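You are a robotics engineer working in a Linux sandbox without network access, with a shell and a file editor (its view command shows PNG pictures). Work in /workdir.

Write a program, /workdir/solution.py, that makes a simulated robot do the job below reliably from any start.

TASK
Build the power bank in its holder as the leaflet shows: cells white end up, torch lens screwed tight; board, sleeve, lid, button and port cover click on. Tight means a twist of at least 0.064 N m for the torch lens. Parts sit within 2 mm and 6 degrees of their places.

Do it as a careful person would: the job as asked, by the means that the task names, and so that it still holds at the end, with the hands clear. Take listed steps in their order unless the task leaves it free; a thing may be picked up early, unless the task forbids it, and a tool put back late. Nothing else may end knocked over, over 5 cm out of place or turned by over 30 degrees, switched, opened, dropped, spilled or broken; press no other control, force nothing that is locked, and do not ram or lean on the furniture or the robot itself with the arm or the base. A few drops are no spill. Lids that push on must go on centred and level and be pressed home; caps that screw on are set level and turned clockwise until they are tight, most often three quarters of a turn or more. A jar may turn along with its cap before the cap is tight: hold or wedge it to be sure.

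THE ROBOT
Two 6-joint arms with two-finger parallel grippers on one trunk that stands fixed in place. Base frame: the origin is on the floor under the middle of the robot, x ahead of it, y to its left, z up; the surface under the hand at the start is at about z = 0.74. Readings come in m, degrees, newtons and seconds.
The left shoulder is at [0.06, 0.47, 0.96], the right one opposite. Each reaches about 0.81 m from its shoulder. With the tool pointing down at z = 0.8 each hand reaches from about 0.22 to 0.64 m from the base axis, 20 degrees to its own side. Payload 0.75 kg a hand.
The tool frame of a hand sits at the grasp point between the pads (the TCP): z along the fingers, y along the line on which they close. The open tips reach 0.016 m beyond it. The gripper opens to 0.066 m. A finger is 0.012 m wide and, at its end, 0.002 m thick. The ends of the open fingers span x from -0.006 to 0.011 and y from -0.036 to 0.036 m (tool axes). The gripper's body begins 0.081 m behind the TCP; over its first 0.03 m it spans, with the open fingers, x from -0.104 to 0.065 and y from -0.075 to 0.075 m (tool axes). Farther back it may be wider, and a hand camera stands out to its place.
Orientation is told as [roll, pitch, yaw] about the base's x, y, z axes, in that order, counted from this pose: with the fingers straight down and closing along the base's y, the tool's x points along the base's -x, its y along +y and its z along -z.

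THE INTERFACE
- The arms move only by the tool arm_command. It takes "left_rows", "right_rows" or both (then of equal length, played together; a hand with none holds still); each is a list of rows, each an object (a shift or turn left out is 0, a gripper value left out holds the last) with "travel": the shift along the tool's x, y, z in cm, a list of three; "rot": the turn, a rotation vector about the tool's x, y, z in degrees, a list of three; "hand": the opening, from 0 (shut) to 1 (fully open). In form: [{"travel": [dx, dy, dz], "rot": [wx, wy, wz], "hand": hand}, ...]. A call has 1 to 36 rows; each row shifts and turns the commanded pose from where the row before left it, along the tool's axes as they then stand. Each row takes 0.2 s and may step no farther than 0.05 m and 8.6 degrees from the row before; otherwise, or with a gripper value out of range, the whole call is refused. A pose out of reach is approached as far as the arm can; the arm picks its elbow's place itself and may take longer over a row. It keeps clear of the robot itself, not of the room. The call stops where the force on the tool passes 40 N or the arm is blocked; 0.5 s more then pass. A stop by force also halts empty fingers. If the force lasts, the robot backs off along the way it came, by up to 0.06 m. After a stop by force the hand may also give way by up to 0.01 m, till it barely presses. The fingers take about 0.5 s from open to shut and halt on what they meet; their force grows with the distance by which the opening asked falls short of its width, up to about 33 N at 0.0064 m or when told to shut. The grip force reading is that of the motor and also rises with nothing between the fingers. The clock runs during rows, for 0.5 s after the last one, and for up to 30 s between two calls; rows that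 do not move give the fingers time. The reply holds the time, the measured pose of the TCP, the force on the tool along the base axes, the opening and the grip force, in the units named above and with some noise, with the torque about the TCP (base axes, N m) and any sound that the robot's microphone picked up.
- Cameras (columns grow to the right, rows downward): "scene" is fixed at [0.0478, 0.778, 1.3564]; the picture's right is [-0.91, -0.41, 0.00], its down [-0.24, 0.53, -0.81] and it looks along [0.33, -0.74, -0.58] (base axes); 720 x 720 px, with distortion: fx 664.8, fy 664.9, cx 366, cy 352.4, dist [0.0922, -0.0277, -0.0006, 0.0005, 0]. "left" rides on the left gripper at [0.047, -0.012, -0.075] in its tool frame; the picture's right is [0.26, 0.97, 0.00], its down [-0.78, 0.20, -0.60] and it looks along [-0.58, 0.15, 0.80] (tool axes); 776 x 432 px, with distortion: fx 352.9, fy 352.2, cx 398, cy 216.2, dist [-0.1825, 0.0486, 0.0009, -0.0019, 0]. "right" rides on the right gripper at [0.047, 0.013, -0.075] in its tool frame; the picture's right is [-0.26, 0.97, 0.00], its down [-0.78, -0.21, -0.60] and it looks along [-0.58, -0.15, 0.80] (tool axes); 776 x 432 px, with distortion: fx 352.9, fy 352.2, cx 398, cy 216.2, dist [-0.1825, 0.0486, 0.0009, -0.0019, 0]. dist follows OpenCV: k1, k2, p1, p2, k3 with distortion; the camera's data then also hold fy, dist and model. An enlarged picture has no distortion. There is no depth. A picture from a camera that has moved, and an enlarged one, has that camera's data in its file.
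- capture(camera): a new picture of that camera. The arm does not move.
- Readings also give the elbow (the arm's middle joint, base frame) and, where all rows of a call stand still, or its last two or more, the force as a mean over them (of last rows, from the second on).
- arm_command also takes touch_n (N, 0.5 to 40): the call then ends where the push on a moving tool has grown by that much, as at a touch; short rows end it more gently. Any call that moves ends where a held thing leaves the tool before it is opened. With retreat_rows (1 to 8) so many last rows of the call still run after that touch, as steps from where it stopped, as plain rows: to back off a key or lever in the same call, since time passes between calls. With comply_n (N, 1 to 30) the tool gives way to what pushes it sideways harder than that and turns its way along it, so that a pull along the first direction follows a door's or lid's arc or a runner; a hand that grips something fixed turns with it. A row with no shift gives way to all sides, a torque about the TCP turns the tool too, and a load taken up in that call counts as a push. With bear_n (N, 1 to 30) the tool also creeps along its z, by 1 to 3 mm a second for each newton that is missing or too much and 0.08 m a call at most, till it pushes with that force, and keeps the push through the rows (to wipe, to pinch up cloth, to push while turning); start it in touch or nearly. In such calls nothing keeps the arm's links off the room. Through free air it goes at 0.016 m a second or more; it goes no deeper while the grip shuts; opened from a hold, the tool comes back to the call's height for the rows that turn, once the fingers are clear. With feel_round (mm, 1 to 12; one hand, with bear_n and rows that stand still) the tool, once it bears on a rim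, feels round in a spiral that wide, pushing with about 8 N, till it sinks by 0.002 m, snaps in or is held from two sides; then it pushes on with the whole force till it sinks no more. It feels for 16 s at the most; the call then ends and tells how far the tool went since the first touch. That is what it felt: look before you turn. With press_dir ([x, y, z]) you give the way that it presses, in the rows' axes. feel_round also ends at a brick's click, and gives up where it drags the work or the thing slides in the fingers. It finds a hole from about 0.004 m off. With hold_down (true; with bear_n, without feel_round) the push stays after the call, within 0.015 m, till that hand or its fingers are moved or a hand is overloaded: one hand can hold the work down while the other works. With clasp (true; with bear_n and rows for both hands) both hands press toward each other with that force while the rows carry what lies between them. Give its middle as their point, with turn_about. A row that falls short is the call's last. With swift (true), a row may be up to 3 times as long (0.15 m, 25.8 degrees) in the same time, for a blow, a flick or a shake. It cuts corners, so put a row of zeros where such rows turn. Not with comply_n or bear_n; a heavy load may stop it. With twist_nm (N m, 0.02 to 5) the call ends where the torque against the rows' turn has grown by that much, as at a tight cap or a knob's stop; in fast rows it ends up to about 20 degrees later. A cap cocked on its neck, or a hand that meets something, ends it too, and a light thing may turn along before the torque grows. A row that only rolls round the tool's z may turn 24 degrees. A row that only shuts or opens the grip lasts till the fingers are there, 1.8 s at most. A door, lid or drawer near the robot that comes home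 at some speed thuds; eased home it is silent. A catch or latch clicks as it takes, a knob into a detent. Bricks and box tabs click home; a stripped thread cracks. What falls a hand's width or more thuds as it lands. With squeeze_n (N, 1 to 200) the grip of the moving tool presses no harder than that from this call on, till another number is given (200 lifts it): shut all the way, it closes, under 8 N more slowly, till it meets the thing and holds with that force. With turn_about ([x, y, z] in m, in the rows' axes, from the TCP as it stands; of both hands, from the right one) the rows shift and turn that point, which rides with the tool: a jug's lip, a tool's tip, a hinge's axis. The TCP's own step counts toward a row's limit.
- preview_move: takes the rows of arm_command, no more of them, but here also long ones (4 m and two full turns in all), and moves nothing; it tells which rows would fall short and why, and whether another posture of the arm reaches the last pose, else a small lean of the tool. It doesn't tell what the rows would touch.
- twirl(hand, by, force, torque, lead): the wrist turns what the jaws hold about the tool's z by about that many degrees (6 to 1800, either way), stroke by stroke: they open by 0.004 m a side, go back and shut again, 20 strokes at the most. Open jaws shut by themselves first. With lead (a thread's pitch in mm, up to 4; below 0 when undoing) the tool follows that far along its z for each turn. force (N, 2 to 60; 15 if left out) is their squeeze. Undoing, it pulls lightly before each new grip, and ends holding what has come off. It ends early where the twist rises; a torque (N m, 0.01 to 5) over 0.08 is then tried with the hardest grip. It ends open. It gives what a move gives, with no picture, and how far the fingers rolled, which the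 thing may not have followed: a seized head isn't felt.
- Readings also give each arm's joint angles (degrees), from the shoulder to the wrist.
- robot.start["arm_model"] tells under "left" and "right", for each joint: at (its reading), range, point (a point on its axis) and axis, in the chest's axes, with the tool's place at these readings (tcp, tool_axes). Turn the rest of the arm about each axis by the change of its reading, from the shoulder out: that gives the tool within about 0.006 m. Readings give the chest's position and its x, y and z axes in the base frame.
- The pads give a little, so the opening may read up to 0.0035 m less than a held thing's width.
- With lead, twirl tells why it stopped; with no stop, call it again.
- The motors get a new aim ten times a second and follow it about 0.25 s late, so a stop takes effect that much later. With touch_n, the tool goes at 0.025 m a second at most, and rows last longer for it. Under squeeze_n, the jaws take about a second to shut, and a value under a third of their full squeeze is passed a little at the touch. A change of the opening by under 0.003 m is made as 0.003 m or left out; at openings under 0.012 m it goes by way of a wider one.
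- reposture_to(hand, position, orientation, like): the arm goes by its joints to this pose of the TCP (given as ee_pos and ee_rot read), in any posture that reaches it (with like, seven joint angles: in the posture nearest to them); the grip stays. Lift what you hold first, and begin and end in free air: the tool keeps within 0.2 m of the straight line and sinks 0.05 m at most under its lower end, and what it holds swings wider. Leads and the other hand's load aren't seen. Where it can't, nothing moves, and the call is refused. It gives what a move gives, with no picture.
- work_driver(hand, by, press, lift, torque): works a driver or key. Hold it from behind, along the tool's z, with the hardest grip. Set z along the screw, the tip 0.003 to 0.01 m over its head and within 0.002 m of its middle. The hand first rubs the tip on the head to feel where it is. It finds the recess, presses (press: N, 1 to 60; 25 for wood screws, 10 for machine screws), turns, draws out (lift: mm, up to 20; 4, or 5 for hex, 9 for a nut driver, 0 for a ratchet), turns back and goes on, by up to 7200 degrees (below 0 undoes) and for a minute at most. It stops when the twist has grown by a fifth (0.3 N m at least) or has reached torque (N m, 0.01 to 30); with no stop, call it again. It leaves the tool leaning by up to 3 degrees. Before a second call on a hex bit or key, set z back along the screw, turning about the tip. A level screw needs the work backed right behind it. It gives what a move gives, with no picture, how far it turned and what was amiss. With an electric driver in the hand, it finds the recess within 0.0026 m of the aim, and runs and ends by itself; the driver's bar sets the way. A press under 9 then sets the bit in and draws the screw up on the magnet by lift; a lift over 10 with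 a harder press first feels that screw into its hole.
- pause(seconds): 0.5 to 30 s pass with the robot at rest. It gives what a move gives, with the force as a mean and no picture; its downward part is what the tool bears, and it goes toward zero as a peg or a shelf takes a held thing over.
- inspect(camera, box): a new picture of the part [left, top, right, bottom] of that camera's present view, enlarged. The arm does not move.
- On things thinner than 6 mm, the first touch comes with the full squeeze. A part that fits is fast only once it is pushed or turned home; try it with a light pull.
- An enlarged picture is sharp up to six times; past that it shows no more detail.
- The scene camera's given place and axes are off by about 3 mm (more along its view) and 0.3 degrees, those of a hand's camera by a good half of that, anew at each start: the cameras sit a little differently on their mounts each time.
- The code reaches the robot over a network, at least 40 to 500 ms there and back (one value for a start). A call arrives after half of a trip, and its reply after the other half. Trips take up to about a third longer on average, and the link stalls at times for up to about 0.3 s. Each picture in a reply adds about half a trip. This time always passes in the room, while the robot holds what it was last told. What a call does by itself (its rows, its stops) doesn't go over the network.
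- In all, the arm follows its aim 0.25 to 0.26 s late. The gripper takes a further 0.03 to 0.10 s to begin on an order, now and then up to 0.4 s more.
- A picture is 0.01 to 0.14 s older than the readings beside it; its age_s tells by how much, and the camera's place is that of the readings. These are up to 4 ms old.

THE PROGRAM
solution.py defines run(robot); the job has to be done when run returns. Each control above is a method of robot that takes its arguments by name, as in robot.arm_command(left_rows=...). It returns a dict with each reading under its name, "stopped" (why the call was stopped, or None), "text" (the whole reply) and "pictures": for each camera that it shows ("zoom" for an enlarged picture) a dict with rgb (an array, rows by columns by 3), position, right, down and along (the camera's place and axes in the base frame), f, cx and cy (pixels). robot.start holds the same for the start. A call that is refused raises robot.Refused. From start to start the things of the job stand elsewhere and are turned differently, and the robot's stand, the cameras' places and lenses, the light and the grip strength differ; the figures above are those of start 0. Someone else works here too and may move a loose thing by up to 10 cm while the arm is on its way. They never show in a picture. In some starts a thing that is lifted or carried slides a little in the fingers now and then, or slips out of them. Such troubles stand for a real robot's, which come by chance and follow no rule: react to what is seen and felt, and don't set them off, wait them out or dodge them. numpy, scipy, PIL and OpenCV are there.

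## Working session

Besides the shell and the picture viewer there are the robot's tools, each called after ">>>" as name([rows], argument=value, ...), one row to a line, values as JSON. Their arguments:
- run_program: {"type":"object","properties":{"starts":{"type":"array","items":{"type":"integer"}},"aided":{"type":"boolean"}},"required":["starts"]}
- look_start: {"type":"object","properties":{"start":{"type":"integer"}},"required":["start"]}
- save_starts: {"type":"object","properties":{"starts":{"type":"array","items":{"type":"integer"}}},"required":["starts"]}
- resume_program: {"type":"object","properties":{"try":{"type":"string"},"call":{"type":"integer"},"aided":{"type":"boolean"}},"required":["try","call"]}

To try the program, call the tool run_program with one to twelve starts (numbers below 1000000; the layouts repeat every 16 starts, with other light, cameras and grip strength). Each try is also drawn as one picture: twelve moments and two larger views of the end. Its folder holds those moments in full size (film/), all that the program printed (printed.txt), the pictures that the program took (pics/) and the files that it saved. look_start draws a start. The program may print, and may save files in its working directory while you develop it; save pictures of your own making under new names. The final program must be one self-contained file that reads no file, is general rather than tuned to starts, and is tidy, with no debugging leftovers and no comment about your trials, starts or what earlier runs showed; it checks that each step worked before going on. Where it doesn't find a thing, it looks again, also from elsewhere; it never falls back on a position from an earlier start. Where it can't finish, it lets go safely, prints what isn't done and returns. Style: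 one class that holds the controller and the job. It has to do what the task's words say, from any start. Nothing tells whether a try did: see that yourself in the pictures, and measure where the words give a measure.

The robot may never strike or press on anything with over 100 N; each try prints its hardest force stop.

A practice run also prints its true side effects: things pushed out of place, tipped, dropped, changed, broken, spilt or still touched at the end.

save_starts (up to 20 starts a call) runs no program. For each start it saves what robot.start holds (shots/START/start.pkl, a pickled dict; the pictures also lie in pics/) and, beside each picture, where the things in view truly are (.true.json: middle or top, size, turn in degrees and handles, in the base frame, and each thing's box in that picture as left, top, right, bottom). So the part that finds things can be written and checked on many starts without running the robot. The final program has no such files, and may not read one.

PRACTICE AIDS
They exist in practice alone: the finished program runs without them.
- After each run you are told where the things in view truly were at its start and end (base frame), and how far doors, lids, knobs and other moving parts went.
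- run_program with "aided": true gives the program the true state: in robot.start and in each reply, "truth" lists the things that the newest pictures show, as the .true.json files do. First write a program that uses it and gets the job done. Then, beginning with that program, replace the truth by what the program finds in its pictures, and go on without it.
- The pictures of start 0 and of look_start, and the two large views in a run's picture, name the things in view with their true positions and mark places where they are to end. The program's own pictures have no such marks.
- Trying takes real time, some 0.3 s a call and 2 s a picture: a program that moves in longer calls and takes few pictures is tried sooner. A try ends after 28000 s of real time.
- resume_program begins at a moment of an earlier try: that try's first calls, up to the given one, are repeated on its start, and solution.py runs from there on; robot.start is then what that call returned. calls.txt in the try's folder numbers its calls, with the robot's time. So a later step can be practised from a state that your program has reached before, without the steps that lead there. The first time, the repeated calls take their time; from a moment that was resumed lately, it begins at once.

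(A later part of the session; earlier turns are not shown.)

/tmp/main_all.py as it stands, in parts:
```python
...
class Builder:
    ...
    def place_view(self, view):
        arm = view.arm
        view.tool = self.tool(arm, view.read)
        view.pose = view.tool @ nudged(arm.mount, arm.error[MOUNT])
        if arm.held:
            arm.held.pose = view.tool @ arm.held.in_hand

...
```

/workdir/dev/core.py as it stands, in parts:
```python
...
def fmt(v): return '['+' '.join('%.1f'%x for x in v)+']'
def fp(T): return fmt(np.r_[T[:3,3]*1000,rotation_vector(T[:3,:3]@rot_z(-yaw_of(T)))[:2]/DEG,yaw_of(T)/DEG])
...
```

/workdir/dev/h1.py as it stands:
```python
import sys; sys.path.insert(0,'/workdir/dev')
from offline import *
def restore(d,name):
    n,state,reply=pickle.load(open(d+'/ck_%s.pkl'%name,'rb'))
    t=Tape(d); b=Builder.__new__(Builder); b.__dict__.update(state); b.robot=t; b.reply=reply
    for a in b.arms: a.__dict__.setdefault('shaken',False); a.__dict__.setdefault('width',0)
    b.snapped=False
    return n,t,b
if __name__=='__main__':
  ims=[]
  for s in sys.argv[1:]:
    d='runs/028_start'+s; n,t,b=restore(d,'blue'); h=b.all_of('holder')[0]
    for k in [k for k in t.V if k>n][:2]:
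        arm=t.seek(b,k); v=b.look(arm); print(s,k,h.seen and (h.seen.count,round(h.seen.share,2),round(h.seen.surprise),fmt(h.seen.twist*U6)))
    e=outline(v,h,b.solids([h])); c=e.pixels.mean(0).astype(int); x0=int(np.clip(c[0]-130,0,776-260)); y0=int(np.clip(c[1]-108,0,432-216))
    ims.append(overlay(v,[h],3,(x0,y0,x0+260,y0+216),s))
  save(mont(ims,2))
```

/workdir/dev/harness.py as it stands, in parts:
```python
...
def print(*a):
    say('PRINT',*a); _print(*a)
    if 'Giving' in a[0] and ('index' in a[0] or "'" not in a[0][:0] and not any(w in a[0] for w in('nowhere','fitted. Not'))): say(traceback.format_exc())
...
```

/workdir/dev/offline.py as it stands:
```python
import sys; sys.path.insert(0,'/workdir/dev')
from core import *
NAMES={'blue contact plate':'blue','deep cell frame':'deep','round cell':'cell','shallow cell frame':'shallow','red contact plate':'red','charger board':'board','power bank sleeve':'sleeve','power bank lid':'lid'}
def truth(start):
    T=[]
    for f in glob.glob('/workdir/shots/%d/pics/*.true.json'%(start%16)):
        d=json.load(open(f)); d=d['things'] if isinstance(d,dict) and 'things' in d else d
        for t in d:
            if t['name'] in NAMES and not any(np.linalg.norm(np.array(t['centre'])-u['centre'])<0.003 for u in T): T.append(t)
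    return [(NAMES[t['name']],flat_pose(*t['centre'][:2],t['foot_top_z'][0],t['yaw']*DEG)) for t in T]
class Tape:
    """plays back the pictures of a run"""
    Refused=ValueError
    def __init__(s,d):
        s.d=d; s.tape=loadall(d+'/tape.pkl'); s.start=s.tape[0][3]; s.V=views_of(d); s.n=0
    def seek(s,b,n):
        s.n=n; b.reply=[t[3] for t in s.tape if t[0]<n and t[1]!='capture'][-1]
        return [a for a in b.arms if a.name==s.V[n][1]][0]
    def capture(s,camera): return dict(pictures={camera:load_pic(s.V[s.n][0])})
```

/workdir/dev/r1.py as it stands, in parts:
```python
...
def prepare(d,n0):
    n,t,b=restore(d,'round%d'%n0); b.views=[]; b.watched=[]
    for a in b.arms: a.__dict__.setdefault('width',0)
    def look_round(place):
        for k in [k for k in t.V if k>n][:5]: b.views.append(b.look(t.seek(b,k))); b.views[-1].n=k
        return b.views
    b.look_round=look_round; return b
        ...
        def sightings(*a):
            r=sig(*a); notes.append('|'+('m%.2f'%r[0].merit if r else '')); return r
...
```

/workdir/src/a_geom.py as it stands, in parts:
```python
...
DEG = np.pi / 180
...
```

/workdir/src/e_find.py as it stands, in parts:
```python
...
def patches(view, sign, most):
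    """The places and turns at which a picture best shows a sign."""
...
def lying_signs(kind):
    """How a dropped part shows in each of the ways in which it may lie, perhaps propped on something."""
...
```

```bash
cd /workdir && cat dev/replay.py dev/r1.py dev/drop3.py; ls runs/037_start135 runs/037_start124; cat dev/harness.py
```

```text
# replay.py RUN_DIR [last_n] : the present filter on a run's pictures, following its log
import sys,re; sys.path.insert(0,'/workdir/dev')
from offline import *
d=sys.argv[1]; last=int(sys.argv[2]) if len(sys.argv)>2 else 1e9
n0,state,reply=pickle.load(open(d+'/ck_blue.pkl','rb'))
t=Tape(d); b=Builder.__new__(Builder); b.__dict__.update(state); b.robot=t; b.reply=reply
for a in b.arms: a.shaken=False
steps=list(STEPS); part=task=arm=None; pend=None; seen=set()
def task_of(step): return changed(RECIPES[step[0]],kind=step[0],base=b.all_of(step[1])[0],offset=pose(None,np.array(step[2])*MM))
def setreply(n): b.reply=[x[3] for x in t.tape if x[0]<=n and x[1]!='capture'][-1]
lost=False
for l in open(d+'/log.txt'):
    m=re.match(r'(\d+) \d+s (\w+)(.*)',l)
    if l.startswith('    f') and arm and arm.held: b.jostle(arm,task)
    if l.startswith('PRINT'):
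        print(l.strip())
        if 'left the' in l and arm.held: b.detach(arm); lost=True
    if not m or int(m.group(1))<n0: continue
    n,what,rest=int(m.group(1)),m.group(2),m.group(3)
    if n>last: break
    if what in('PLAN','EARLY') and 'NONE' not in rest:
        rest=rest.replace(' PLAN',''); kind=rest.split()[0]; p=np.array(re.search(r'\[(.*?)\]',rest).group(1).split()[:3],float)/1000
        new=min(b.all_of(kind),key=lambda x:np.linalg.norm(x.pose[:3,3]-p))
        if pend is not None and (new is not pend or kind=='cell' and 0): pend.built=True; b.cover_up(steps.pop(0)[0])
        pend=None; part=new; arm=b.arms[0 if ' left' in rest else 1]
        if 'direct' in rest:
            while steps[0][0]!=kind: steps.pop(0)
            task=task_of(steps[0])
        else:
            o=np.array(re.findall(r'\[(.*?)\]',rest)[1].split(),float); task=changed(RECIPES['table'],base=None,offset=flat_pose(*o[:3]/1000,o[-1]*DEG))
        b.watched=[part,task_of(steps[0]).base]
    elif what=='attach':
        setreply(n); T=b.tool(arm)
        if part.kind=='lens' and pend: continue
        g=min(grips_of(part.kind),key=lambda g:np.linalg.norm(difference(likest(part.kind,part.pose,g.pose,T),T)*U6))
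        b.attach(arm,part,g); h0=inverse(part.in_hand); pend=None; print(n,'attach',part.kind)
    elif what=='ROUND':
        b.remove(part); pend=None
    elif what=='FOUND' or what=='SURVEY':
        k=min(k for k in t.V if k>n) if any(k>n for k in t.V) else None
        if k:
          for kind,T,g,h in t.V[k][5]:
            if kind!='tray' and b.missing(kind)>0 and all(np.linalg.norm((T-x.pose)[:3,3])>0.008 for x in b.all_of(kind)) and kind==part.kind: b.add_thing(kind,T,spread_of(1,1))
    elif what=='look' and n in t.V:
        a=t.seek(b,n)
        if a.held and not any(x[3] for x in t.V[n][5]):
            b.detach(a); part.pose=b.goal(task); b.forget(part.slot,LET_GO)
            if task.base: b.tie(part,task.base,LET_GO); pend=part
        b.look(a)
        s=' '.join('%s%s%s:%d/%.2f/%.0f'%(x.kind,'' if x.seen.good else '?','!'*int(x.seen.doubt.any()),x.seen.count,x.seen.share,x.seen.surprise) for x in b.things if x.seen and (any(x is w for w in b.watched) or x.seen.doubt.any()))
        if a.held: print(n,'H',s,fmt(difference(inverse(a.held.in_hand),h0)*U6),'was',rest[rest.find('hand[')+4:].strip())
        else: print(n,'L',s)
    elif what in('REL','SEC'): print(n,what,part.kind,fp(inverse(b.goal(task))@part.pose),'was',rest.strip()[:60])
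import sys,re,time; sys.path.insert(0,'/workdir/dev')
from h1 import *
def cases(pats):
    for d in sorted(sum((glob.glob('runs/'+p) for p in pats),[])):
        L=open(d+'/log.txt').read()
        for m in re.finditer(r'^(\d+) \d+s TRUE (\w+) (\w+) (\d+) (.*) guess \[(\S+) (\S+) \S+ \S+ \S+ (\S+)\]',L,re.M):
            n1,tag,kind,n0,tr,x,y,yaw=m.groups()
            yield d,kind,int(n0),flat_pose(float(x)/1000,float(y)/1000,TABLE,float(yaw)*DEG),tr
        for m in re.finditer(r'^(\d+) \d+s ROUND (\w+) \[([^\]]*)\]( axis)?.*?^\d+ \d+s ((?:NOT )?FOUND[^\n]*)',L,re.M|re.S):
            n0,kind,p,ax,res=m.groups(); p=list(map(float,p.split()))
            if kind!='cell': yield d,kind,int(n0),flat_pose(*np.array(p[:3])/1000,0 if ax else p[5]*DEG),res
def prepare(d,n0):
    n,t,b=restore(d,'round%d'%n0); b.views=[]; b.watched=[]
    for a in b.arms: a.__dict__.setdefault('width',0)
    def look_round(place):
        for k in [k for k in t.V if k>n][:5]: b.views.append(b.look(t.seek(b,k))); b.views[-1].n=k
        return b.views
    b.look_round=look_round; return b
def shot(b,kind,label,where=None):
    p=b.all_of(kind); T=p[0].pose if p else where; r=int(30+KINDS[kind].size[0]*1.0); ims=[]
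    for v in b.views:
        b.place_view(v); c=project(v,middle_of(kind,T)).astype(int); x0=int(np.clip(c[0]-r,0,776-2*r)); y0=int(np.clip(c[1]-r,0,432-2*r))
        ims.append(cv2.resize(overlay(v,[changed(q,shape=OVERTURNED.get(kind,q.shape) if tilt_of(q.pose)>0.8 else q.shape) for q in p],300/2/r,(x0,y0,x0+2*r,y0+2*r),label),(300,300)))
    return ims
if __name__=='__main__':
    ims=[]; K=os.environ.get('K','').split(); VB=os.environ.get('V')
    for d,kind,n0,g,tr in cases(sys.argv[1:]):
        if K and kind not in K: continue
        if not os.path.exists(d+'/ck_round%d.pkl'%n0): continue
        b=prepare(d,n0); sup=b.support; notes=[]
        def support(views,th):
            r=sup(views,th); s=r[0]; notes.append('%.0f/%.0f:%.0f'%(tilt_of(th.pose)/DEG,np.arctan2(th.pose[1,2],th.pose[0,2])/DEG,s) if tilt_of(th.pose)>0.8 else '%.0f:%.0f'%(tilt_of(th.pose)/DEG,s)); notes[-1]+='(%.2f)'%(s/max(r[1],1)); return r
        b.support=support; sig=b.sightings
        def sightings(*a):
            r=sig(*a); notes.append('|'+('m%.2f'%r[0].merit if r else '')); return r
        b.sightings=sightings
        c0=time.process_time(); ok=b.search_round(kind,g,[g]); T=b.things[-1].pose
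        print(d[5:].replace('start',''),kind,n0,'->',(fmt(middle_of(kind,T)*1000),round(tilt_of(T)/DEG)) if ok else None,'| was',tr[:52],'| %.0fs'%(time.process_time()-c0),' '.join(notes) if VB else '',flush=True)
        ims+=shot(b,kind,'%s %s %d'%(d[-3:],kind,n0),g)
    save(mont(ims[:30],5))
class Exp(Traced):
    inject=None
    def call(s,control,**kw):
        if s.inject and control=='arm_command':
            k=[x for x in kw if x.endswith('_rows')][0]; rows=kw[k]; i=min(s.inject[0],len(rows)-1); rows[i]['hand']=s.inject[1]; s.inject=None
        return super().call(control,**kw)
    def zoom(s,kind):
        c=middle_of(kind,s.all_of(kind)[0].pose); arm=min(s.arms,key=lambda a:np.linalg.norm(a.shoulder-c)); s.make_room(arm)
        s.view_from(arm,s.in_reach(arm,s.vantage(arm,c+(-0.01,0,0.15),c,12*DEG)))
        p=project(s.picture(arm),c); r=40
        s.robot.inspect(camera=arm.name,box=[int(max(p[0]-r,0)),int(max(p[1]-r,0)),int(min(p[0]+r,775)),int(min(p[1]+r,431))]); say(s.t(),'ZOOM',kind)
    def natural(s,kind,rng):
        part=s.all_of(kind)[0]; s.watched=[part]
        spots=[T for T in s.free_spots(part) if np.linalg.norm((T-part.pose)[:2,3])>0.08 and T[0,3]>s.all_of('holder')[0].pose[0,3]-0.12]
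        carry=s.relay(part,[s.stances(a,part) for a in s.arms],spots)
        if not carry: say('NO NATURAL',kind); return False
        s.pick(carry); arm=carry.arm; goal=s.in_reach(arm,shifted(carry.place,0.125*UP)); path=s.route(arm,goal)
        s.inject=(int(rng.uniform(4,0.6*len(path)+2)),min(1,(carry.grip.opening+0.002)/FULL_OPENING))
        s.follow(arm,path); s.detach(arm); s.remove(part); say(s.t(),'DROPPED',kind); s.search(kind,[s.settled(part)]); say(s.t(),'LIES',kind,fp(s.all_of(kind)[0].pose)); return True
    def forced(s,kind,tilts,tips):
        part=s.all_of(kind)[0]; s.watched=[part]
        carry=s.relay(part,[s.stances(a,part) for a in s.arms],[T for t in tilts for T in s.turned_spots(part,t)])
        if not carry: say('NO FORCED',kind); return False
        say(s.t(),'PLAN forced',kind,carry.arm.name,carry.grip.lean/DEG,fp(carry.task.offset))
        if tips: carry.task=changed(RECIPES['tip'],base=None,offset=carry.task.offset,tips=True)
        s.pick(carry)
        try: s.place(carry)
        except RuntimeError as e: say('TROUBLE forced',e); s.free_hands(); s.remove(part); s.search(kind,[s.settled(part)])
        say(s.t(),'NOW',kind,fp(s.all_of(kind)[0].pose)); return True
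    def recover(s,kind):
        task=changed(RECIPES[kind],kind=kind,over=None,top=0.01,base=s.all_of('holder')[0],offset=pose(None,(0,0,0.012 if kind=='sleeve' else 0.1))); s.failures=[]
        for k in range(7):
            part=s.all_of(kind)[0]; s.watched=[part]; carry=None
            if not fallen(part): say(s.t(),'RECOVERED',kind,k,fp(part.pose)); return
            try:
                carry=s.plan(part,task)
                if not carry and s.least_gap==1: s.least_gap=TIGHT_GAP; raise RuntimeError('no plan')
                if not carry or carry.task.base: say('NO RECOVERY',kind); return
                part=carry.part; s.watched=[part]; s.pick(carry); s.place(carry)
            except (RuntimeError,s.robot.Refused) as e:
                say(s.t(),'TROUBLE',e); s.failures+=[carry] if carry else []; s.free_hands(); s.remove(part); s.search(part.kind,[s.settled(part)])
        say('GAVE UP',kind)
    def build(s):
        s.take_stock(); seed=int(abs(s.robot.start['left_ee_pos'][0])*1e4); rng=np.random.default_rng(seed)
        for kind in ['sleeve','sleeve','lid','sleeve','sleeve','sleeve']:
            if s.reply['t']>800: break
            try:
                s.least_gap=1.0
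                if s.missing(kind) or fallen(s.all_of(kind)[0]): continue
                s.natural(kind,rng)
                s.recover(kind)
            except (RuntimeError,LookupError,s.robot.Refused) as e: say('TROUBLE OUTER',kind,e); s.free_hands()
def run(robot):
    s=Exp(Proxy(robot))
    try: s.build()
    except Exception: say(traceback.format_exc()); _print('FAILED at',s.t())
    say(s.t(),'END cpu %.0f'%cpu())
CAP[0]=1100
runs/037_start124:
calls.txt
ck_round125.pkl
ck_round61.pkl
film
film.png
log.txt
pics
printed.txt
solution.py
tape.pkl
views.pkl

runs/037_start135:
calls.txt
ck_round122.pkl
ck_round145.pkl
ck_round256.pkl
ck_round278.pkl
ck_round60.pkl
film
film.png
log.txt
pics
printed.txt
solution.py
tape.pkl
views.pkl

import pickle,time,os,json,traceback
np.set_printoptions(suppress=True,precision=2,linewidth=200)
U6=np.r_[[1000]*3,[1/DEG]*3]
LOG=[None]
def say(*a):
    if LOG[0] is None: LOG[0]=open('log.txt','w')
    LOG[0].write(' '.join(map(str,a))+'\n'); LOG[0].flush()
_print=print
def print(*a):
    say('PRINT',*a); _print(*a)
    if 'Giving' in a[0] and ('index' in a[0] or "'" not in a[0][:0] and not any(w in a[0] for w in('nowhere','fitted. Not'))): say(traceback.format_exc())
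def fmt(v): return '['+' '.join('%.1f'%x for x in v)+']'
def fp(T):
    if tilt_of(T)>0.4: return fmt(T[:3,3]*1000)+' axis '+str(T[:3,2])
    return fmt(np.r_[T[:3,3]*1000,rotation_vector(T[:3,:3]@rot_z(-yaw_of(T)))[:2]/DEG,yaw_of(T)/DEG])
CAP=[1e9]
class Proxy:
    def __init__(s,robot,n=0): s.r=robot; s.start=robot.start; s.n=n; s.Refused=robot.Refused; s.tape=open('tape.pkl','wb'); s.keep('start',{},robot.start)
    def keep(s,name,kw,r):
        r=dict(r); r['pictures']={k:{a:b for a,b in p.items() if a!='rgb'} for k,p in r.get('pictures',{}).items()}
        pickle.dump((s.n,name,kw,r),s.tape); s.tape.flush()
    def __getattr__(s,name):
        def call(**kw):
            try: r=getattr(s.r,name)(**kw)
            except s.Refused as e: say('   ! refused',name,e); raise
            s.n+=1; s.keep(name,kw,r)
            if r.get('t',0)>CAP[0]: raise TimeoutError('cap')
            extra=[l[:110] for l in r.get('text','').split('\n') if l and not l.startswith(('left_','right_','chest','t:','left joints','right joints','stops so far'))]
            if extra and name not in('capture','inspect'): say('   !',s.n,extra)
            return r
        return call
def cpu(): return time.process_time()
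class Traced(Builder):
    def t(s): return '%d %.0fs'%(s.robot.n,s.reply['t'])
    def look(s,arm,*a,**k):
        v=super().look(arm,*a,**k)
        if s.things: say(s.t(),'look',arm.name[0],' '.join('%s%s:%d/%.2f/%.0f'%(t.kind,'' if t.seen.good else '?',t.seen.count,t.seen.share,t.seen.surprise) for t in s.things if t.seen and (t is arm.held or any(t is w for w in s.watched) or t.seen.count>25 and (not t.seen.good or t.seen.surprise>15))),'hand'+fmt(difference(inverse(arm.held.in_hand),arm.held.in_hand0)*U6) if arm.held else '')
        s.snap(arm,v); return v
    def snap(s,arm,v):
        with open('views.pkl','ab') as f: pickle.dump((s.robot.n,arm.name,v.pose,s.reply[arm.name+'_width'],nudged(arm.mount,arm.error[MOUNT]),[(t.kind,t.pose,t.seen and t.seen.good,t is arm.held) for t in s.things]),f)
    def attach(s,arm,part,*a):
        super().attach(arm,part,*a); part.in_hand0=inverse(part.in_hand); say(s.t(),'attach',part.kind,'width %.1f'%(s.reply[arm.name+'_width']*1000),s.reply[arm.name+'_gripper_force'])
    def steer(s,arm,goal,slack,point=TIP_MIDDLE,*a,**k):
        s.watch=(goal,point); s.misses=[]
        try: r=super().steer(arm,goal,slack,point,*a,**k)
        finally: s.watch=None
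        say(s.t(),'steer',len(s.misses),' '.join(s.misses[-2:])); return r
    def correct(s,arm,miss,point):
        if s.watch: s.misses.append(fmt(miss*U6))
        super().correct(arm,miss,point)
    watch=None; carry=None; pushing=None
    def send(s,arm,*a,**k):
        r=super().send(arm,*a,**k); s.trace(arm); return r
    def trace(s,arm):
        if s.pushing is not None: say('    p',s.robot.n,fmt((apply(s.tool(arm),s.pushing[0])-s.pushing[1])*1000),'F',fmt(s.reply[arm.name+'_ft_force']))
        elif s.watch is None and s.carry is not None and arm.held is s.carry.part:
            D=inverse(s.canted(s.carry.task))@arm.held.pose
            if D[2,3]<s.carry.task.top+0.002 and np.hypot(*D[:2,3])<0.01: say('    f',s.robot.n,fp(D),'F',fmt(s.reply[arm.name+'_ft_force']))
    def push(s,arm,task,force,point,*a):
        s.pushing=(point,apply(s.tool(arm),point)); say('   push',force)
        try: super().push(arm,task,force,point,*a)
        finally: s.pushing=None
    def plan(s,part,task):
        c0=cpu(); c=s.carry=super().plan(part,task)
        if not c: say(s.t(),'PLAN',part.kind,fp(part.pose),'NONE cpu %.1f'%(cpu()-c0)); s.checkpoint('none%d'%s.robot.n); return c
        say(s.t(),'PLAN',c.part.kind,fp(c.part.pose),c.arm.name,'direct%s'%('/%.0f'%(c.task.cant/DEG) if c.task.cant else '') if c.task.base else 'relay '+fp(c.task.offset),'cost %.1f lean %.0f at'%(c.cost,c.grip.lean/DEG),fmt(apply(c.grip.pose,c.grip.pad)*1000),'cpu %.1f'%(cpu()-c0)); return c
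    def early_fetch(s):
        c=super().early_fetch()
        if c: say(s.t(),'EARLY PLAN',c.part.kind,fp(c.part.pose),c.arm.name,fp(c.task.offset),'cost %.1f lean %.0f'%(c.cost,c.grip.lean/DEG))
        return c
    def place(s,carry):
        s.carry=carry; part=carry.part; super().place(carry); say(s.t(),'REL',part.kind,fp(inverse(s.goal(carry.task))@part.pose),s.snapped*'snapped')
    def secure(s,part,task):
        n=s.robot.n; r=super().secure(part,task)
        if s.robot.n>n or r and task.force: say(s.t(),'SEC',part.kind,r,fp(inverse(s.goal(task))@part.pose))
        return r
    def drag(s,part,spot,by):
        say(s.t(),'DRAG',part.kind,fp(part.pose),fmt(spot*1000),fmt(by*1000)); super().drag(part,spot,by); say(s.t(),'  now',fp(part.pose))
    def stroke(s,arm,task):
        r=super().stroke(arm,task); say(s.t(),'stroke %.0f'%(r[0]/DEG),r[1],s.reply[arm.name+'_torque']); return r
    def survey(s,*a,**k):
        r=super().survey(*a,**k); say(s.t(),'SURVEY',' '.join('%s%s'%(t.kind,(t.pose[:2,3]*1000).round().astype(int)) for t in s.things),'MISSING',[k for k in SIGNS if s.missing(k)]); return r
    def search_round(s,kind,near,*a):
        s.checkpoint('round%d'%s.robot.n); say(s.t(),'ROUND',kind,fp(near)); c0=cpu(); r=super().search_round(kind,near,*a); say(s.t(),'FOUND' if r else 'NOT FOUND',fp(s.things[-1].pose) if r else '','cpu %.0f'%(cpu()-c0)); return r
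    def discover_fallen(s,views,near):
        r=super().discover_fallen(views,near)
        if r:
            c=s.things[-1]; say('  ends',[[None if (w:=whiteness(v,"cell",e,s.solids([c]))) is None else round(float(w),2) for v in views] for e in (c.pose,c.pose@UPENDED)])
        return r
    def install(s,kind,*a):
        s.checkpoint(kind); return super().install(kind,*a)
    def absent_cells(s):
        r=super().absent_cells(); say(s.t(),'AUDIT absent',len(r)); return r
    def checkpoint(s,name):
        d={k:v for k,v in s.__dict__.items() if k not in('robot','reply')}
        pickle.dump((s.robot.n,d,{k:v for k,v in s.reply.items() if k!='pictures'}),open('ck_%s.pkl'%name,'wb'))
    def report(s):
        for a in s.arms: say(a.name,'err',fmt(a.error[JOINTS]/DEG),fmt(a.error[BASE]*U6),fmt(a.error[DRIFT]*U6),fmt(a.error[MOUNT]*U6))
def run(robot):
    s=Traced(Proxy(robot))
    try: s.build()
    except Exception: say(traceback.format_exc()); _print('FAILED at',s.t())
    s.checkpoint('end'); s.report(); say(s.t(),'END cpu %.0f'%cpu())
```

```bash
cd /workdir && for s in 135 124 121 131; do echo == $s; grep -E "DROPPED|ROUND|FOUND|SURVEY|TROUBLE|LIES|RECOV" runs/037_start$s/log.txt | cut -c1-140 | tail -12; done; cat dev/show.py; cat dev/h1.py dev/offline.py
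```

```text
== 135
145 311s ROUND sleeve [549.3 -341.2 741.2 -0.4 -0.1 90.3]
159 341s NOT FOUND  cpu 9
208 419s SURVEY deep[479 100] blue[ 465 -140] red[ 554 -141] holder[588  49] shallow[ 461 -378] lid[ 447 -261] board[ 641 -141] cell[502 254
256 522s SURVEY deep[479 100] blue[ 465 -140] red[ 553 -140] holder[588  49] shallow[ 461 -378] lid[ 447 -261] board[ 641 -140] cell[502 254
256 522s ROUND sleeve [519.5 -322.3 754.0 0.0 2.5 87.4]
266 581s NOT FOUND  cpu 8
TROUBLE OUTER sleeve the sleeve is nowhere to be seen
278 609s DROPPED lid
278 609s ROUND lid [528.3 -340.0 740.8 -0.1 -0.0 120.2]
294 646s FOUND [433.1 -263.5 739.8 0.0 0.0 8.6] cpu 3
294 646s LIES lid [433.1 -263.5 739.8 0.0 0.0 8.6]
294 646s RECOVERED lid 0 [433.1 -263.5 739.8 0.0 0.0 8.6]
== 124
50 63s SURVEY deep[362  85] blue[349 -75] red[437 -75] holder[476 100] shallow[ 349 -225] rack[486 305] sleeve[ 636 -215] lid[ 471 -290] boa
61 117s DROPPED sleeve
61 117s ROUND sleeve [378.6 -340.5 741.8 -0.4 -0.9 179.7]
77 156s NOT FOUND  cpu 12
125 233s SURVEY deep[361  84] blue[348 -75] red[436 -75] holder[476 100] shallow[ 348 -225] rack[485 305] lid[ 466 -292] board[524 -75] cell
125 233s ROUND sleeve [561.2 -269.1 764.7] axis [-0.75 -0.6   0.28]
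141 297s NOT FOUND  cpu 9
189 376s SURVEY deep[361  84] blue[348 -75] red[436 -75] holder[476 100] shallow[ 348 -225] rack[485 305] lid[ 466 -292] board[524 -75] cell
TROUBLE OUTER sleeve the sleeve is nowhere to be seen
TROUBLE OUTER lid the fingers don't get round the lid
== 121
119 244s RECOVERED sleeve 2 [358.4 40.1 739.8 0.1 0.2 15.5]
134 286s DROPPED sleeve
134 286s ROUND sleeve [357.8 359.9 741.3 -0.4 -0.2 0.1]
149 319s NOT FOUND  cpu 10
196 392s SURVEY deep[295 121] blue[350 -75] red[438 -74] holder[477 101] shallow[ 421 -243] rack[479 307] lid[ 406 -353] board[ 556 -191] ce
244 485s SURVEY deep[295 121] blue[350 -75] red[438 -74] holder[477 101] shallow[ 421 -243] rack[479 307] lid[ 406 -353] board[ 556 -191] ce
TROUBLE OUTER sleeve the sleeve is nowhere to be seen
257 536s DROPPED lid
257 536s ROUND lid [514.1 -339.2 740.5 0.0 0.5 75.0]
274 575s FOUND [431.7 -344.2 740.2 -0.1 0.1 154.6] cpu 3
274 575s LIES lid [431.7 -344.2 740.2 -0.1 0.1 154.6]
274 575s RECOVERED lid 0 [431.7 -344.2 740.2 -0.1 0.1 154.6]
== 131
77 158s LIES sleeve [561.6 -193.3 766.0] axis [ 0.99 -0.12  0.  ]
99 205s TROUBLE no plan
100 208s ROUND sleeve [563.0 -193.2 765.9] axis [ 0.99 -0.12  0.  ]
115 240s FOUND [562.7 -193.2 767.1] axis [ 0.99 -0.13 -0.01] cpu 1
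165 332s RECOVERED sleeve 4 [375.5 141.8 743.8 -1.0 -2.8 150.9]
175 355s DROPPED sleeve
175 355s ROUND sleeve [389.7 42.7 740.9 0.1 -0.1 90.4]
188 386s NOT FOUND  cpu 11
235 454s SURVEY deep[352 263] blue[ 331 -123] red[ 418 -110] holder[470  57] shallow[ 348 -315] lid[ 514 -289] board[ 390 -261] cell[388  71
283 544s SURVEY deep[352 263] blue[ 331 -123] red[ 418 -110] holder[470  57] shallow[ 348 -315] lid[ 514 -289] board[ 390 -261] cell[388  71
TROUBLE OUTER sleeve the sleeve is nowhere to be seen
TROUBLE OUTER lid the lid isn't where it should be
import sys; sys.path.insert(0,'/workdir/dev')
from core import *
import argparse
ap=argparse.ArgumentParser(); ap.add_argument('run'); ap.add_argument('n',nargs='*',type=int); ap.add_argument('-s',type=float,default=1); ap.add_argument('-c',type=int,nargs=4); ap.add_argument('-k',type=int,default=2); ap.add_argument('-p',action='store_true'); ap.add_argument('-o',default='a')
a=ap.parse_args(); V=views_of(a.run)
if not a.n: print(list(V)); sys.exit()
ims=[]
for n in a.n:
    n=min(V,key=lambda m:abs(m-n)); v,th=open_view(V[n]); ims.append(overlay(v,[] if a.p else th,a.s,a.c,'%d %s'%(n,v.name)))
save(mont(ims,min(a.k,len(ims))),'/workdir/dev/v/%s.png'%a.o)
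import sys; sys.path.insert(0,'/workdir/dev')
from offline import *
def restore(d,name):
    n,state,reply=pickle.load(open(d+'/ck_%s.pkl'%name,'rb'))
    t=Tape(d); b=Builder.__new__(Builder); b.__dict__.update(state); b.robot=t; b.reply=reply
    for a in b.arms: a.__dict__.setdefault('shaken',False); a.__dict__.setdefault('width',0)
    b.snapped=False
    return n,t,b
if __name__=='__main__':
  ims=[]
  for s in sys.argv[1:]:
    d='runs/028_start'+s; n,t,b=restore(d,'blue'); h=b.all_of('holder')[0]
    for k in [k for k in t.V if k>n][:2]:
        arm=t.seek(b,k); v=b.look(arm); print(s,k,h.seen and (h.seen.count,round(h.seen.share,2),round(h.seen.surprise),fmt(h.seen.twist*U6)))
    e=outline(v,h,b.solids([h])); c=e.pixels.mean(0).astype(int); x0=int(np.clip(c[0]-130,0,776-260)); y0=int(np.clip(c[1]-108,0,432-216))
    ims.append(overlay(v,[h],3,(x0,y0,x0+260,y0+216),s))
  save(mont(ims,2))
import sys; sys.path.insert(0,'/workdir/dev')
from core import *
NAMES={'blue contact plate':'blue','deep cell frame':'deep','round cell':'cell','shallow cell frame':'shallow','red contact plate':'red','charger board':'board','power bank sleeve':'sleeve','power bank lid':'lid'}
def truth(start):
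    T=[]
    for f in glob.glob('/workdir/shots/%d/pics/*.true.json'%(start%16)):
        d=json.load(open(f)); d=d['things'] if isinstance(d,dict) and 'things' in d else d
        for t in d:
            if t['name'] in NAMES and not any(np.linalg.norm(np.array(t['centre'])-u['centre'])<0.003 for u in T): T.append(t)
    return [(NAMES[t['name']],flat_pose(*t['centre'][:2],t['foot_top_z'][0],t['yaw']*DEG)) for t in T]
class Tape:
    """plays back the pictures of a run"""
    Refused=ValueError
    def __init__(s,d):
        s.d=d; s.tape=loadall(d+'/tape.pkl'); s.start=s.tape[0][3]; s.V=views_of(d); s.n=0
    def seek(s,b,n):
        s.n=n; b.reply=[t[3] for t in s.tape if t[0]<n and t[1]!='capture'][-1]
        return [a for a in b.arms if a.name==s.V[n][1]][0]
    def capture(s,camera): return dict(pictures={camera:load_pic(s.V[s.n][0])})
```

```bash
cd /workdir && python3 dev/show.py runs/037_start135 258 260 262 264 -k 2 -o a; python3 dev/show.py runs/037_start124 128 132 136 140 -k 2 -o b; python3 dev/show.py runs/037_start121 137 141 145 149 -k 2 -o c; python3 dev/show.py runs/037_start131 178 181 184 188 -k 2 -o d
```

```text
(no output)
```

View /workdir/dev/v/a.png

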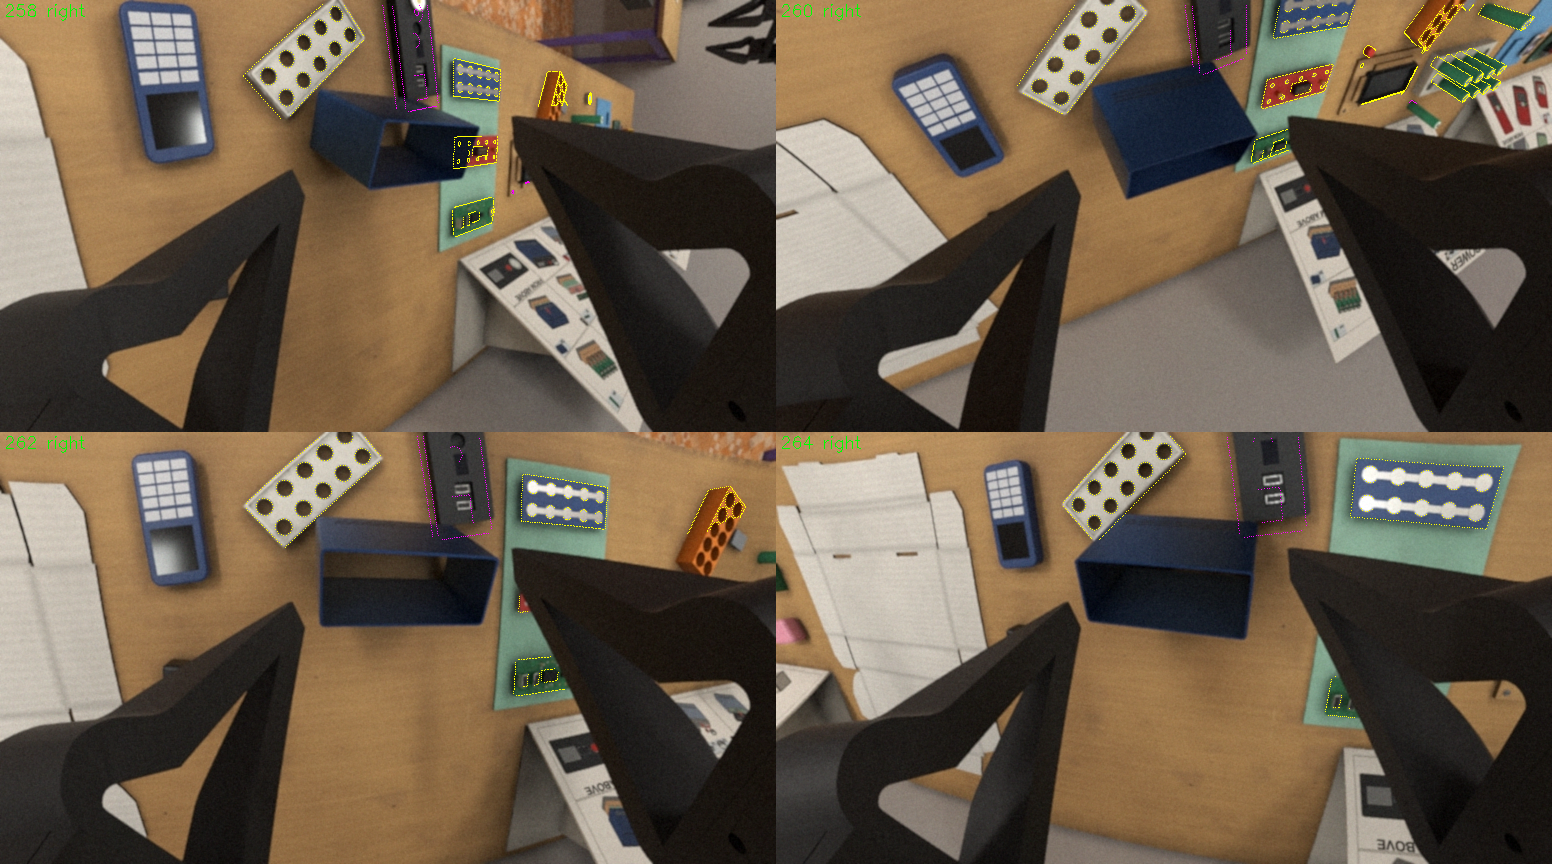

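View /workdir/dev/v/b.png

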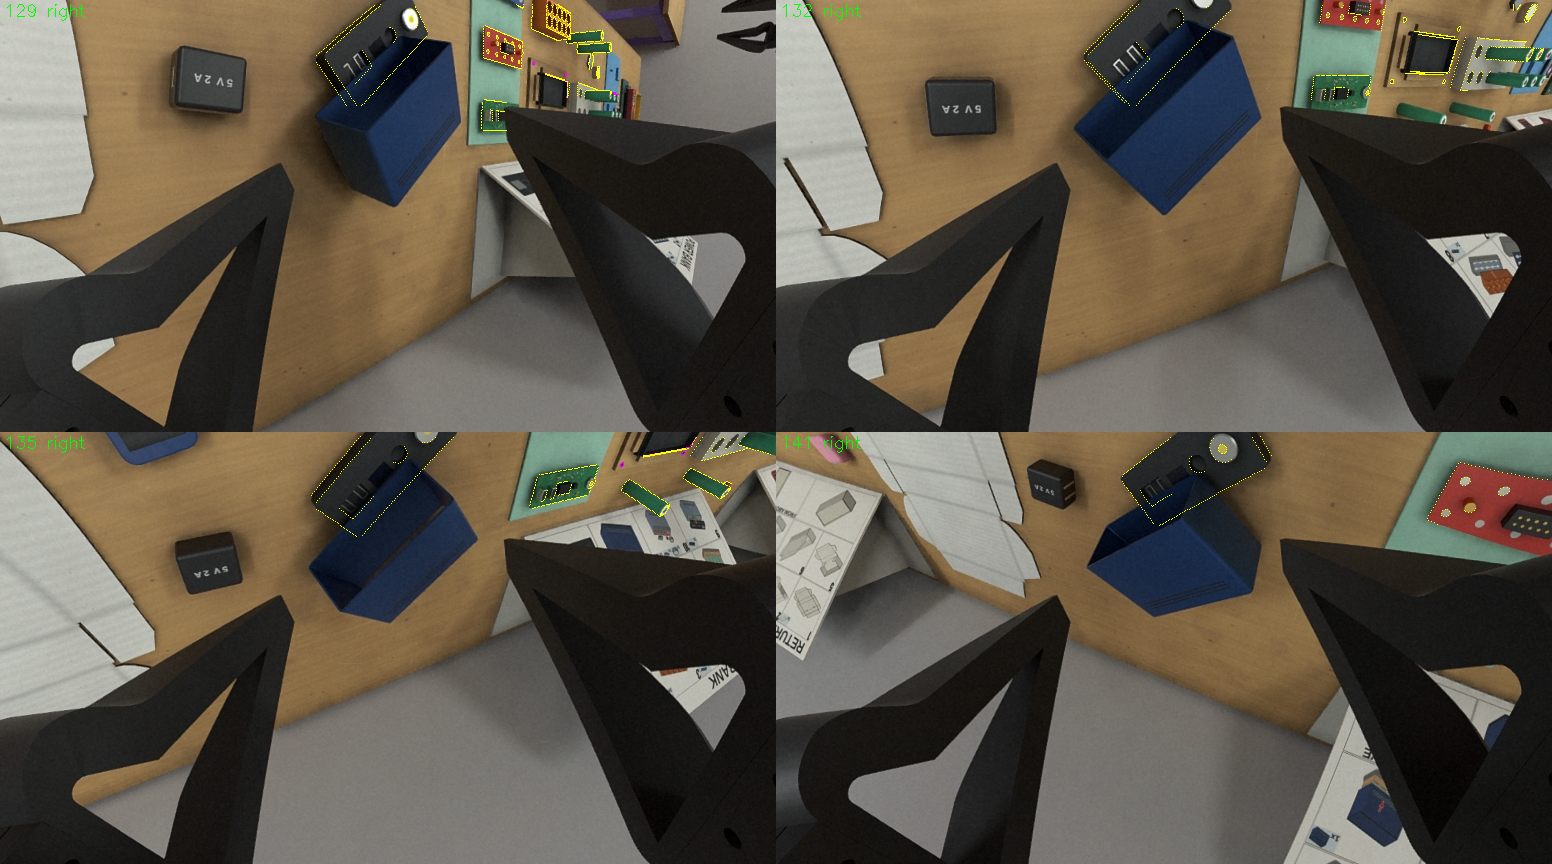

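```bash
cd /workdir && cat dev/core.py | head -60; cat > dev/r6.py <<'E'
import sys; sys.path.insert(0,'/workdir/dev')
from r1 import *
d,n0=sys.argv[1],int(sys.argv[2]); b=prepare(d,n0); kind='sleeve'
views=b.look_round(None)
ex=b.examine
def examine(view,thing,*a,**k):
    f=ex(view,thing,*a,**k)
    if thing.kind==kind: print('  ex',view.n,fp(thing.pose),'->',fp(f.pose),'share %.2f count %d/%d surprise %.0f good %s'%(f.share,f.count,f.whole,f.surprise,f.good))
    return f
b.examine=examine
for sign in lying_signs(kind):
    print('SIGN',sign.patches,sign.rest[2,:3].round())
    for v in views:
        b.place_view(v); print(' view',v.n,[(fmt(p.place*1000),round(p.yaw/DEG),round(float(p.score),2)) for p in patches(v,sign,3)])
    if len(sys.argv)>3: print([round(s.merit,2) for s in b.sightings(views,kind,sign)])
E
python3 dev/r6.py runs/037_start135 256 1 | cut -c1-190 | head -60
```

```text
import glob,os,sys,json,pickle
for _f in ['src/a_geom.py','src/b_shapes.py','src/c_vision.py','src/d_parts.py']+sorted(glob.glob('/workdir/src/e_*.py')):
    _p=os.path.join('/workdir',_f); exec(compile(open(_p).read(),_p,'exec'))
open('/tmp/main_all.py','w').write(open('/workdir/src/f_main.py').read()+open('/workdir/src/g_job.py').read())
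exec(compile(open('/tmp/main_all.py').read(),'/tmp/main_all.py','exec'))
sys.path.insert(0,'/workdir/dev')
from mont import mont
np.set_printoptions(suppress=True,precision=2,linewidth=200)
U6=np.r_[[1000]*3,[1/DEG]*3]
def fmt(v): return '['+' '.join('%.1f'%x for x in v)+']'
def fp(T): return fmt(np.r_[T[:3,3]*1000,rotation_vector(T[:3,:3]@rot_z(-yaw_of(T)))[:2]/DEG,yaw_of(T)/DEG])
def loadall(path):
    out=[]
    with open(path,'rb') as f:
        while True:
            try: out.append(pickle.load(f))
            except EOFError: return out
def rundir(r):
    c=sorted(glob.glob('/workdir/runs/%03d_*'%int(r))) if str(r).isdigit() else [r]
    return c[0]
def load_pic(png):
    p=json.load(open(png[:-4]+'.json')); p['rgb']=cv2.imread(png)[:,:,::-1].copy(); return p
def views_of(r):
    """call number -> (view, things)"""
    d=rundir(r); tape=loadall(d+'/tape.pkl'); shots=[t for t in tape if t[1] in('capture','inspect')]
    pngs=[p for p in sorted(glob.glob(d+'/pics/*.png'),key=lambda p:int(os.path.basename(p).split('_')[0])) if not os.path.basename(p).startswith('000')]
    pngs=pngs[len(pngs)-len(shots):] if len(pngs)>=len(shots) else pngs
    file={t[0]:p for t,p in zip(shots,pngs)}
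    out={}
    for n,name,P,w,mount,things in loadall(d+'/views.pkl'):
        if n in file: out[n]=(file[n],name,P,w,mount,things)
    return out
def open_view(rec):
    f,name,P,w,mount,things=rec
    v=make_view(load_pic(f),finger_screens(w,mount)); v.pose=P; v.name=name; v.width=w; v.mount=mount
    return v,[Record(kind=k,pose=T,shape=SHAPES[k],good=g,held=h) for k,T,g,h in things]
def overlay(v,things,scale=2,crop=None,label=''):
    im=np.clip(v.rgb,0,255).astype(np.uint8)[:,:,::-1]
    x0,y0,x1,y1=crop or (0,0,*v.size)
    im=cv2.resize(im[y0:y1,x0:x1],None,fx=scale,fy=scale,interpolation=cv2.INTER_CUBIC)
    for t in things:
        e=outline(v,changed(t,others=[s for o in things if o is not t for s in placed_solids(o)],green=[]))
        if e is None: continue
        col=(0,255,255) if getattr(t,'good',True) else (255,0,255)
        for p in ((e.pixels-(x0,y0)+0.5)*scale-0.5): cv2.circle(im,(int(round(p[0])),int(round(p[1]))),0 if scale<1.5 else 1,col,-1)
    cv2.putText(im,label,(4,16),0,0.55,(0,255,0),1)
    return im
def save(im,path='/workdir/dev/v/a.png'):
    if os.path.exists(path): os.remove(path)
    cv2.imwrite(path,im)
SIGN (('navy', 79, 114, 51), ('navy', 4, 114, 51)) [0. 0. 1.]
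 view 258 [('[532.0 -318.0]', 80, 0.43), ('[534.0 -358.0]', 80, 0.36), ('[540.0 -280.0]', 90, 0.34)]
 view 260 [('[538.0 -322.0]', 90, 0.41), ('[510.0 -350.0]', 20, 0.33), ('[558.0 -288.0]', 0, 0.31)]
 view 262 [('[540.0 -320.0]', 90, 0.5), ('[540.0 -278.0]', 90, 0.36), ('[494.0 -320.0]', 90, 0.34)]
 view 264 [('[540.0 -322.0]', 90, 0.54), ('[510.0 -292.0]', 0, 0.4), ('[540.0 -366.0]', 90, 0.37)]
 view 266 [('[538.0 -324.0]', 90, 0.44), ('[510.0 -292.0]', 0, 0.39), ('[544.0 -362.0]', 120, 0.33)]
  ex 258 [532.0 -318.0 740.0 0.0 0.0 80.0] -> [534.6 -321.6 743.0 -0.7 1.5 79.5] share 0.33 count 431/431 surprise 0 good False
  ex 258 [534.0 -358.0 740.0 0.0 0.0 80.0] -> [536.9 -352.8 748.9 -0.8 0.4 87.4] share 0.39 count 434/439 surprise 4 good False
  ex 258 [540.0 -280.0 740.0 0.0 0.0 90.0] -> [540.9 -282.5 731.5 1.7 2.6 87.3] share 0.47 count 431/431 surprise 3 good False
  ex 260 [538.0 -322.0 740.0 0.0 0.0 90.0] -> [531.8 -320.9 743.0 1.0 2.0 88.8] share 0.46 count 476/483 surprise 1 good False
  ex 260 [510.0 -350.0 740.0 0.0 0.0 20.0] -> [509.5 -352.3 737.2 0.4 -0.5 11.9] share 0.25 count 446/490 surprise 1 good False
  ex 260 [558.0 -288.0 740.0 0.0 0.0 0.0] -> [560.4 -290.1 740.1 -0.2 0.8 -2.3] share 0.19 count 432/445 surprise 0 good False
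  ex 262 [540.0 -320.0 740.0 0.0 0.0 90.0] -> [540.9 -318.2 731.8 2.7 1.5 87.4] share 0.68 count 462/462 surprise 3 good True
  ex 262 [540.0 -278.0 740.0 0.0 0.0 90.0] -> [541.6 -279.1 731.3 0.9 1.6 88.4] share 0.40 count 457/535 surprise 3 good False
  ex 262 [494.0 -320.0 740.0 0.0 0.0 90.0] -> [492.7 -325.2 745.1 -1.6 0.8 87.4] share 0.41 count 451/503 surprise 1 good False
  ex 264 [540.0 -322.0 740.0 0.0 0.0 90.0] -> [539.0 -322.8 742.2 0.1 0.4 88.1] share 0.44 count 569/569 surprise 0 good False
  ex 264 [510.0 -292.0 740.0 0.0 0.0 0.0] -> [510.5 -290.8 738.6 -0.7 0.1 -2.8] share 0.32 count 416/427 surprise 0 good False
  ex 264 [540.0 -366.0 740.0 0.0 0.0 90.0] -> [540.5 -362.5 737.9 0.5 -0.6 88.3] share 0.27 count 466/512 surprise 0 good False
  ex 266 [538.0 -324.0 740.0 0.0 0.0 90.0] -> [533.7 -324.2 741.3 -1.0 1.4 86.0] share 0.47 count 476/483 surprise 0 good False
  ex 266 [510.0 -292.0 740.0 0.0 0.0 0.0] -> [505.4 -293.3 740.7 -1.0 1.1 -1.2] share 0.36 count 479/526 surprise 0 good False
  ex 266 [544.0 -362.0 740.0 0.0 0.0 120.0] -> [545.5 -357.9 741.5 -0.2 -0.1 119.4] share 0.22 count 505/505 surprise 0 good False
[]
SIGN (('blue', np.float64(82.0), np.float64(114.0), np.float64(51.0)),) [ 0.  0. -1.]
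 view 258 [('[478.0 -248.0]', 90, 0.27), ('[832.0 12.0]', 80, 0.26)]
 view 260 [('[522.0 224.0]', 80, 0.45), ('[504.0 -358.0]', 10, 0.33), ('[490.0 200.0]', 0, 0.3)]
 view 262 [('[478.0 -200.0]', 90, 0.28)]
 view 264 [('[470.0 -166.0]', 90, 0.29), ('[514.0 -322.0]', 90, 0.26)]
 view 266 [('[494.0 -334.0]', 140, 0.4), ('[476.0 -300.0]', 90, 0.34), ('[530.0 -320.0]', 60, 0.27)]
  ex 258 [478.0 -248.0 823.0 0.0 180.0 90.0] -> [481.0 -240.2 823.3 -1.7 179.3 90.6] share 0.24 count 293/298 surprise 0 good False
  ex 260 [522.0 224.0 823.0 31.3 177.3 80.0] -> [517.4 194.0 830.6 15.6 177.7 85.0] share 0.36 count 340/397 surprise 4 good False
  ex 260 [504.0 -358.0 823.0 177.3 31.3 10.0] -> [507.2 -352.5 817.3 -171.9 -45.7 14.9] share 0.35 count 270/325 surprise 2 good False
  ex 260 [490.0 200.0 823.0 180.0 0.0 0.0] -> [491.3 178.3 825.3 176.7 -9.7 -3.1] share 0.43 count 180/359 surprise 1 good False
  ex 262 [478.0 -200.0 823.0 0.0 180.0 90.0] -> [475.9 -192.9 815.8 3.1 178.0 89.0] share 0.36 count 248/397 surprise 3 good False
  ex 264 [470.0 -166.0 823.0 0.0 180.0 90.0] -> [468.8 -155.8 821.7 0.2 173.9 89.9] share 0.32 count 190/397 surprise 1 good False
  ex 264 [514.0 -322.0 823.0 0.0 180.0 90.0] -> [516.3 -322.3 827.2 7.3 178.2 87.6] share 0.60 count 313/325 surprise 1 good True
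  ex 266 [494.0 -334.0 823.0 137.9 -115.7 140.0] -> [498.0 -335.0 826.2 147.1 -99.7 145.9] share 0.34 count 262/268 surprise 1 good False
  ex 266 [476.0 -300.0 823.0 0.0 180.0 90.0] -> [475.7 -311.3 824.6 9.9 177.8 86.8] share 0.31 count 327/397 surprise 1 good False
  ex 266 [530.0 -320.0 823.0 90.0 155.9 60.0] -> [531.8 -322.4 825.4 -76.9 -162.2 64.6] share 0.26 count 295/295 surprise 1 good False
[]
SIGN (('blue', np.float64(51.0), np.float64(114.0), np.float64(82.0)),) [0. 1. 0.]
 view 258 [('[486.0 -212.0]', 90, 0.27)]
 view 260 [('[540.0 332.0]', 70, 0.53), ('[520.0 -338.0]', 10, 0.32)]
 view 262 []
 view 264 []
 view 266 [('[522.0 -342.0]', 150, 0.39)]
  ex 258 [445.0 -212.0 766.5 0.0 90.0 90.0] -> [443.0 -211.3 763.1 5.5 90.7 88.7] share 0.57 count 181/231 surprise 1 good True
  ex 258 [527.0 -212.0 766.5 -0.0 -90.0 -90.0] -> [526.3 -189.9 763.2 1.0 -86.8 -97.5] share 0.35 count 339/397 surprise 9 good False
  ex 260 [501.5 346.0 766.5 30.8 84.6 70.0] -> [506.0 353.6 769.0 7.6 87.6 81.4] share 0.46 count 168/231 surprise 4 good False
  ex 260 [578.5 318.0 766.5 -30.8 -84.6 -110.0] -> [587.0 312.2 768.0 -46.0 -79.5 -118.1] share 0.32 count 189/359 surprise 2 good False
  ex 260 [512.9 -297.6 766.5 88.6 15.6 10.0] -> [531.8 -294.6 761.9 85.8 7.4 5.9] share 0.25 count 347/359 surprise 2 good False
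  ex 260 [527.1 -378.4 766.5 -88.6 -15.6 -170.0] -> [537.9 -364.4 766.6 -87.6 -2.7 -179.6] share 0.34 count 355/359 surprise 2 good False
  ex 266 [501.5 -377.5 766.5 -77.9 45.0 150.0] -> [508.1 -380.4 765.5 -74.7 48.2 146.0] share 0.33 count 305/314 surprise 1 good False
  ex 266 [542.5 -306.5 766.5 77.9 -45.0 -30.0] -> [558.1 -315.6 763.5 83.3 -34.4 -23.0] share 0.26 count 224/231 surprise 2 good False
[]
SIGN (('blue', np.float64(114.0), np.float64(82.0), np.float64(51.0)),) [-1.  0.  0.]
 view 258 [('[498.0 -306.0]', 90, 0.28), ('[796.0 -58.0]', 40, 0.28)]
 view 260 [('[482.0 110.0]', 70, 0.49), ('[810.0 -78.0]', 30, 0.39), ('[468.0 -366.0]', 10, 0.33)]
 view 262 [('[484.0 -234.0]', 90, 0.29)]
 view 264 [('[472.0 -188.0]', 90, 0.3)]
 view 266 [('[818.0 -90.0]', 10, 0.45), ('[468.0 -310.0]', 150, 0.41), ('[780.0 -98.0]', 10, 0.39)]
```

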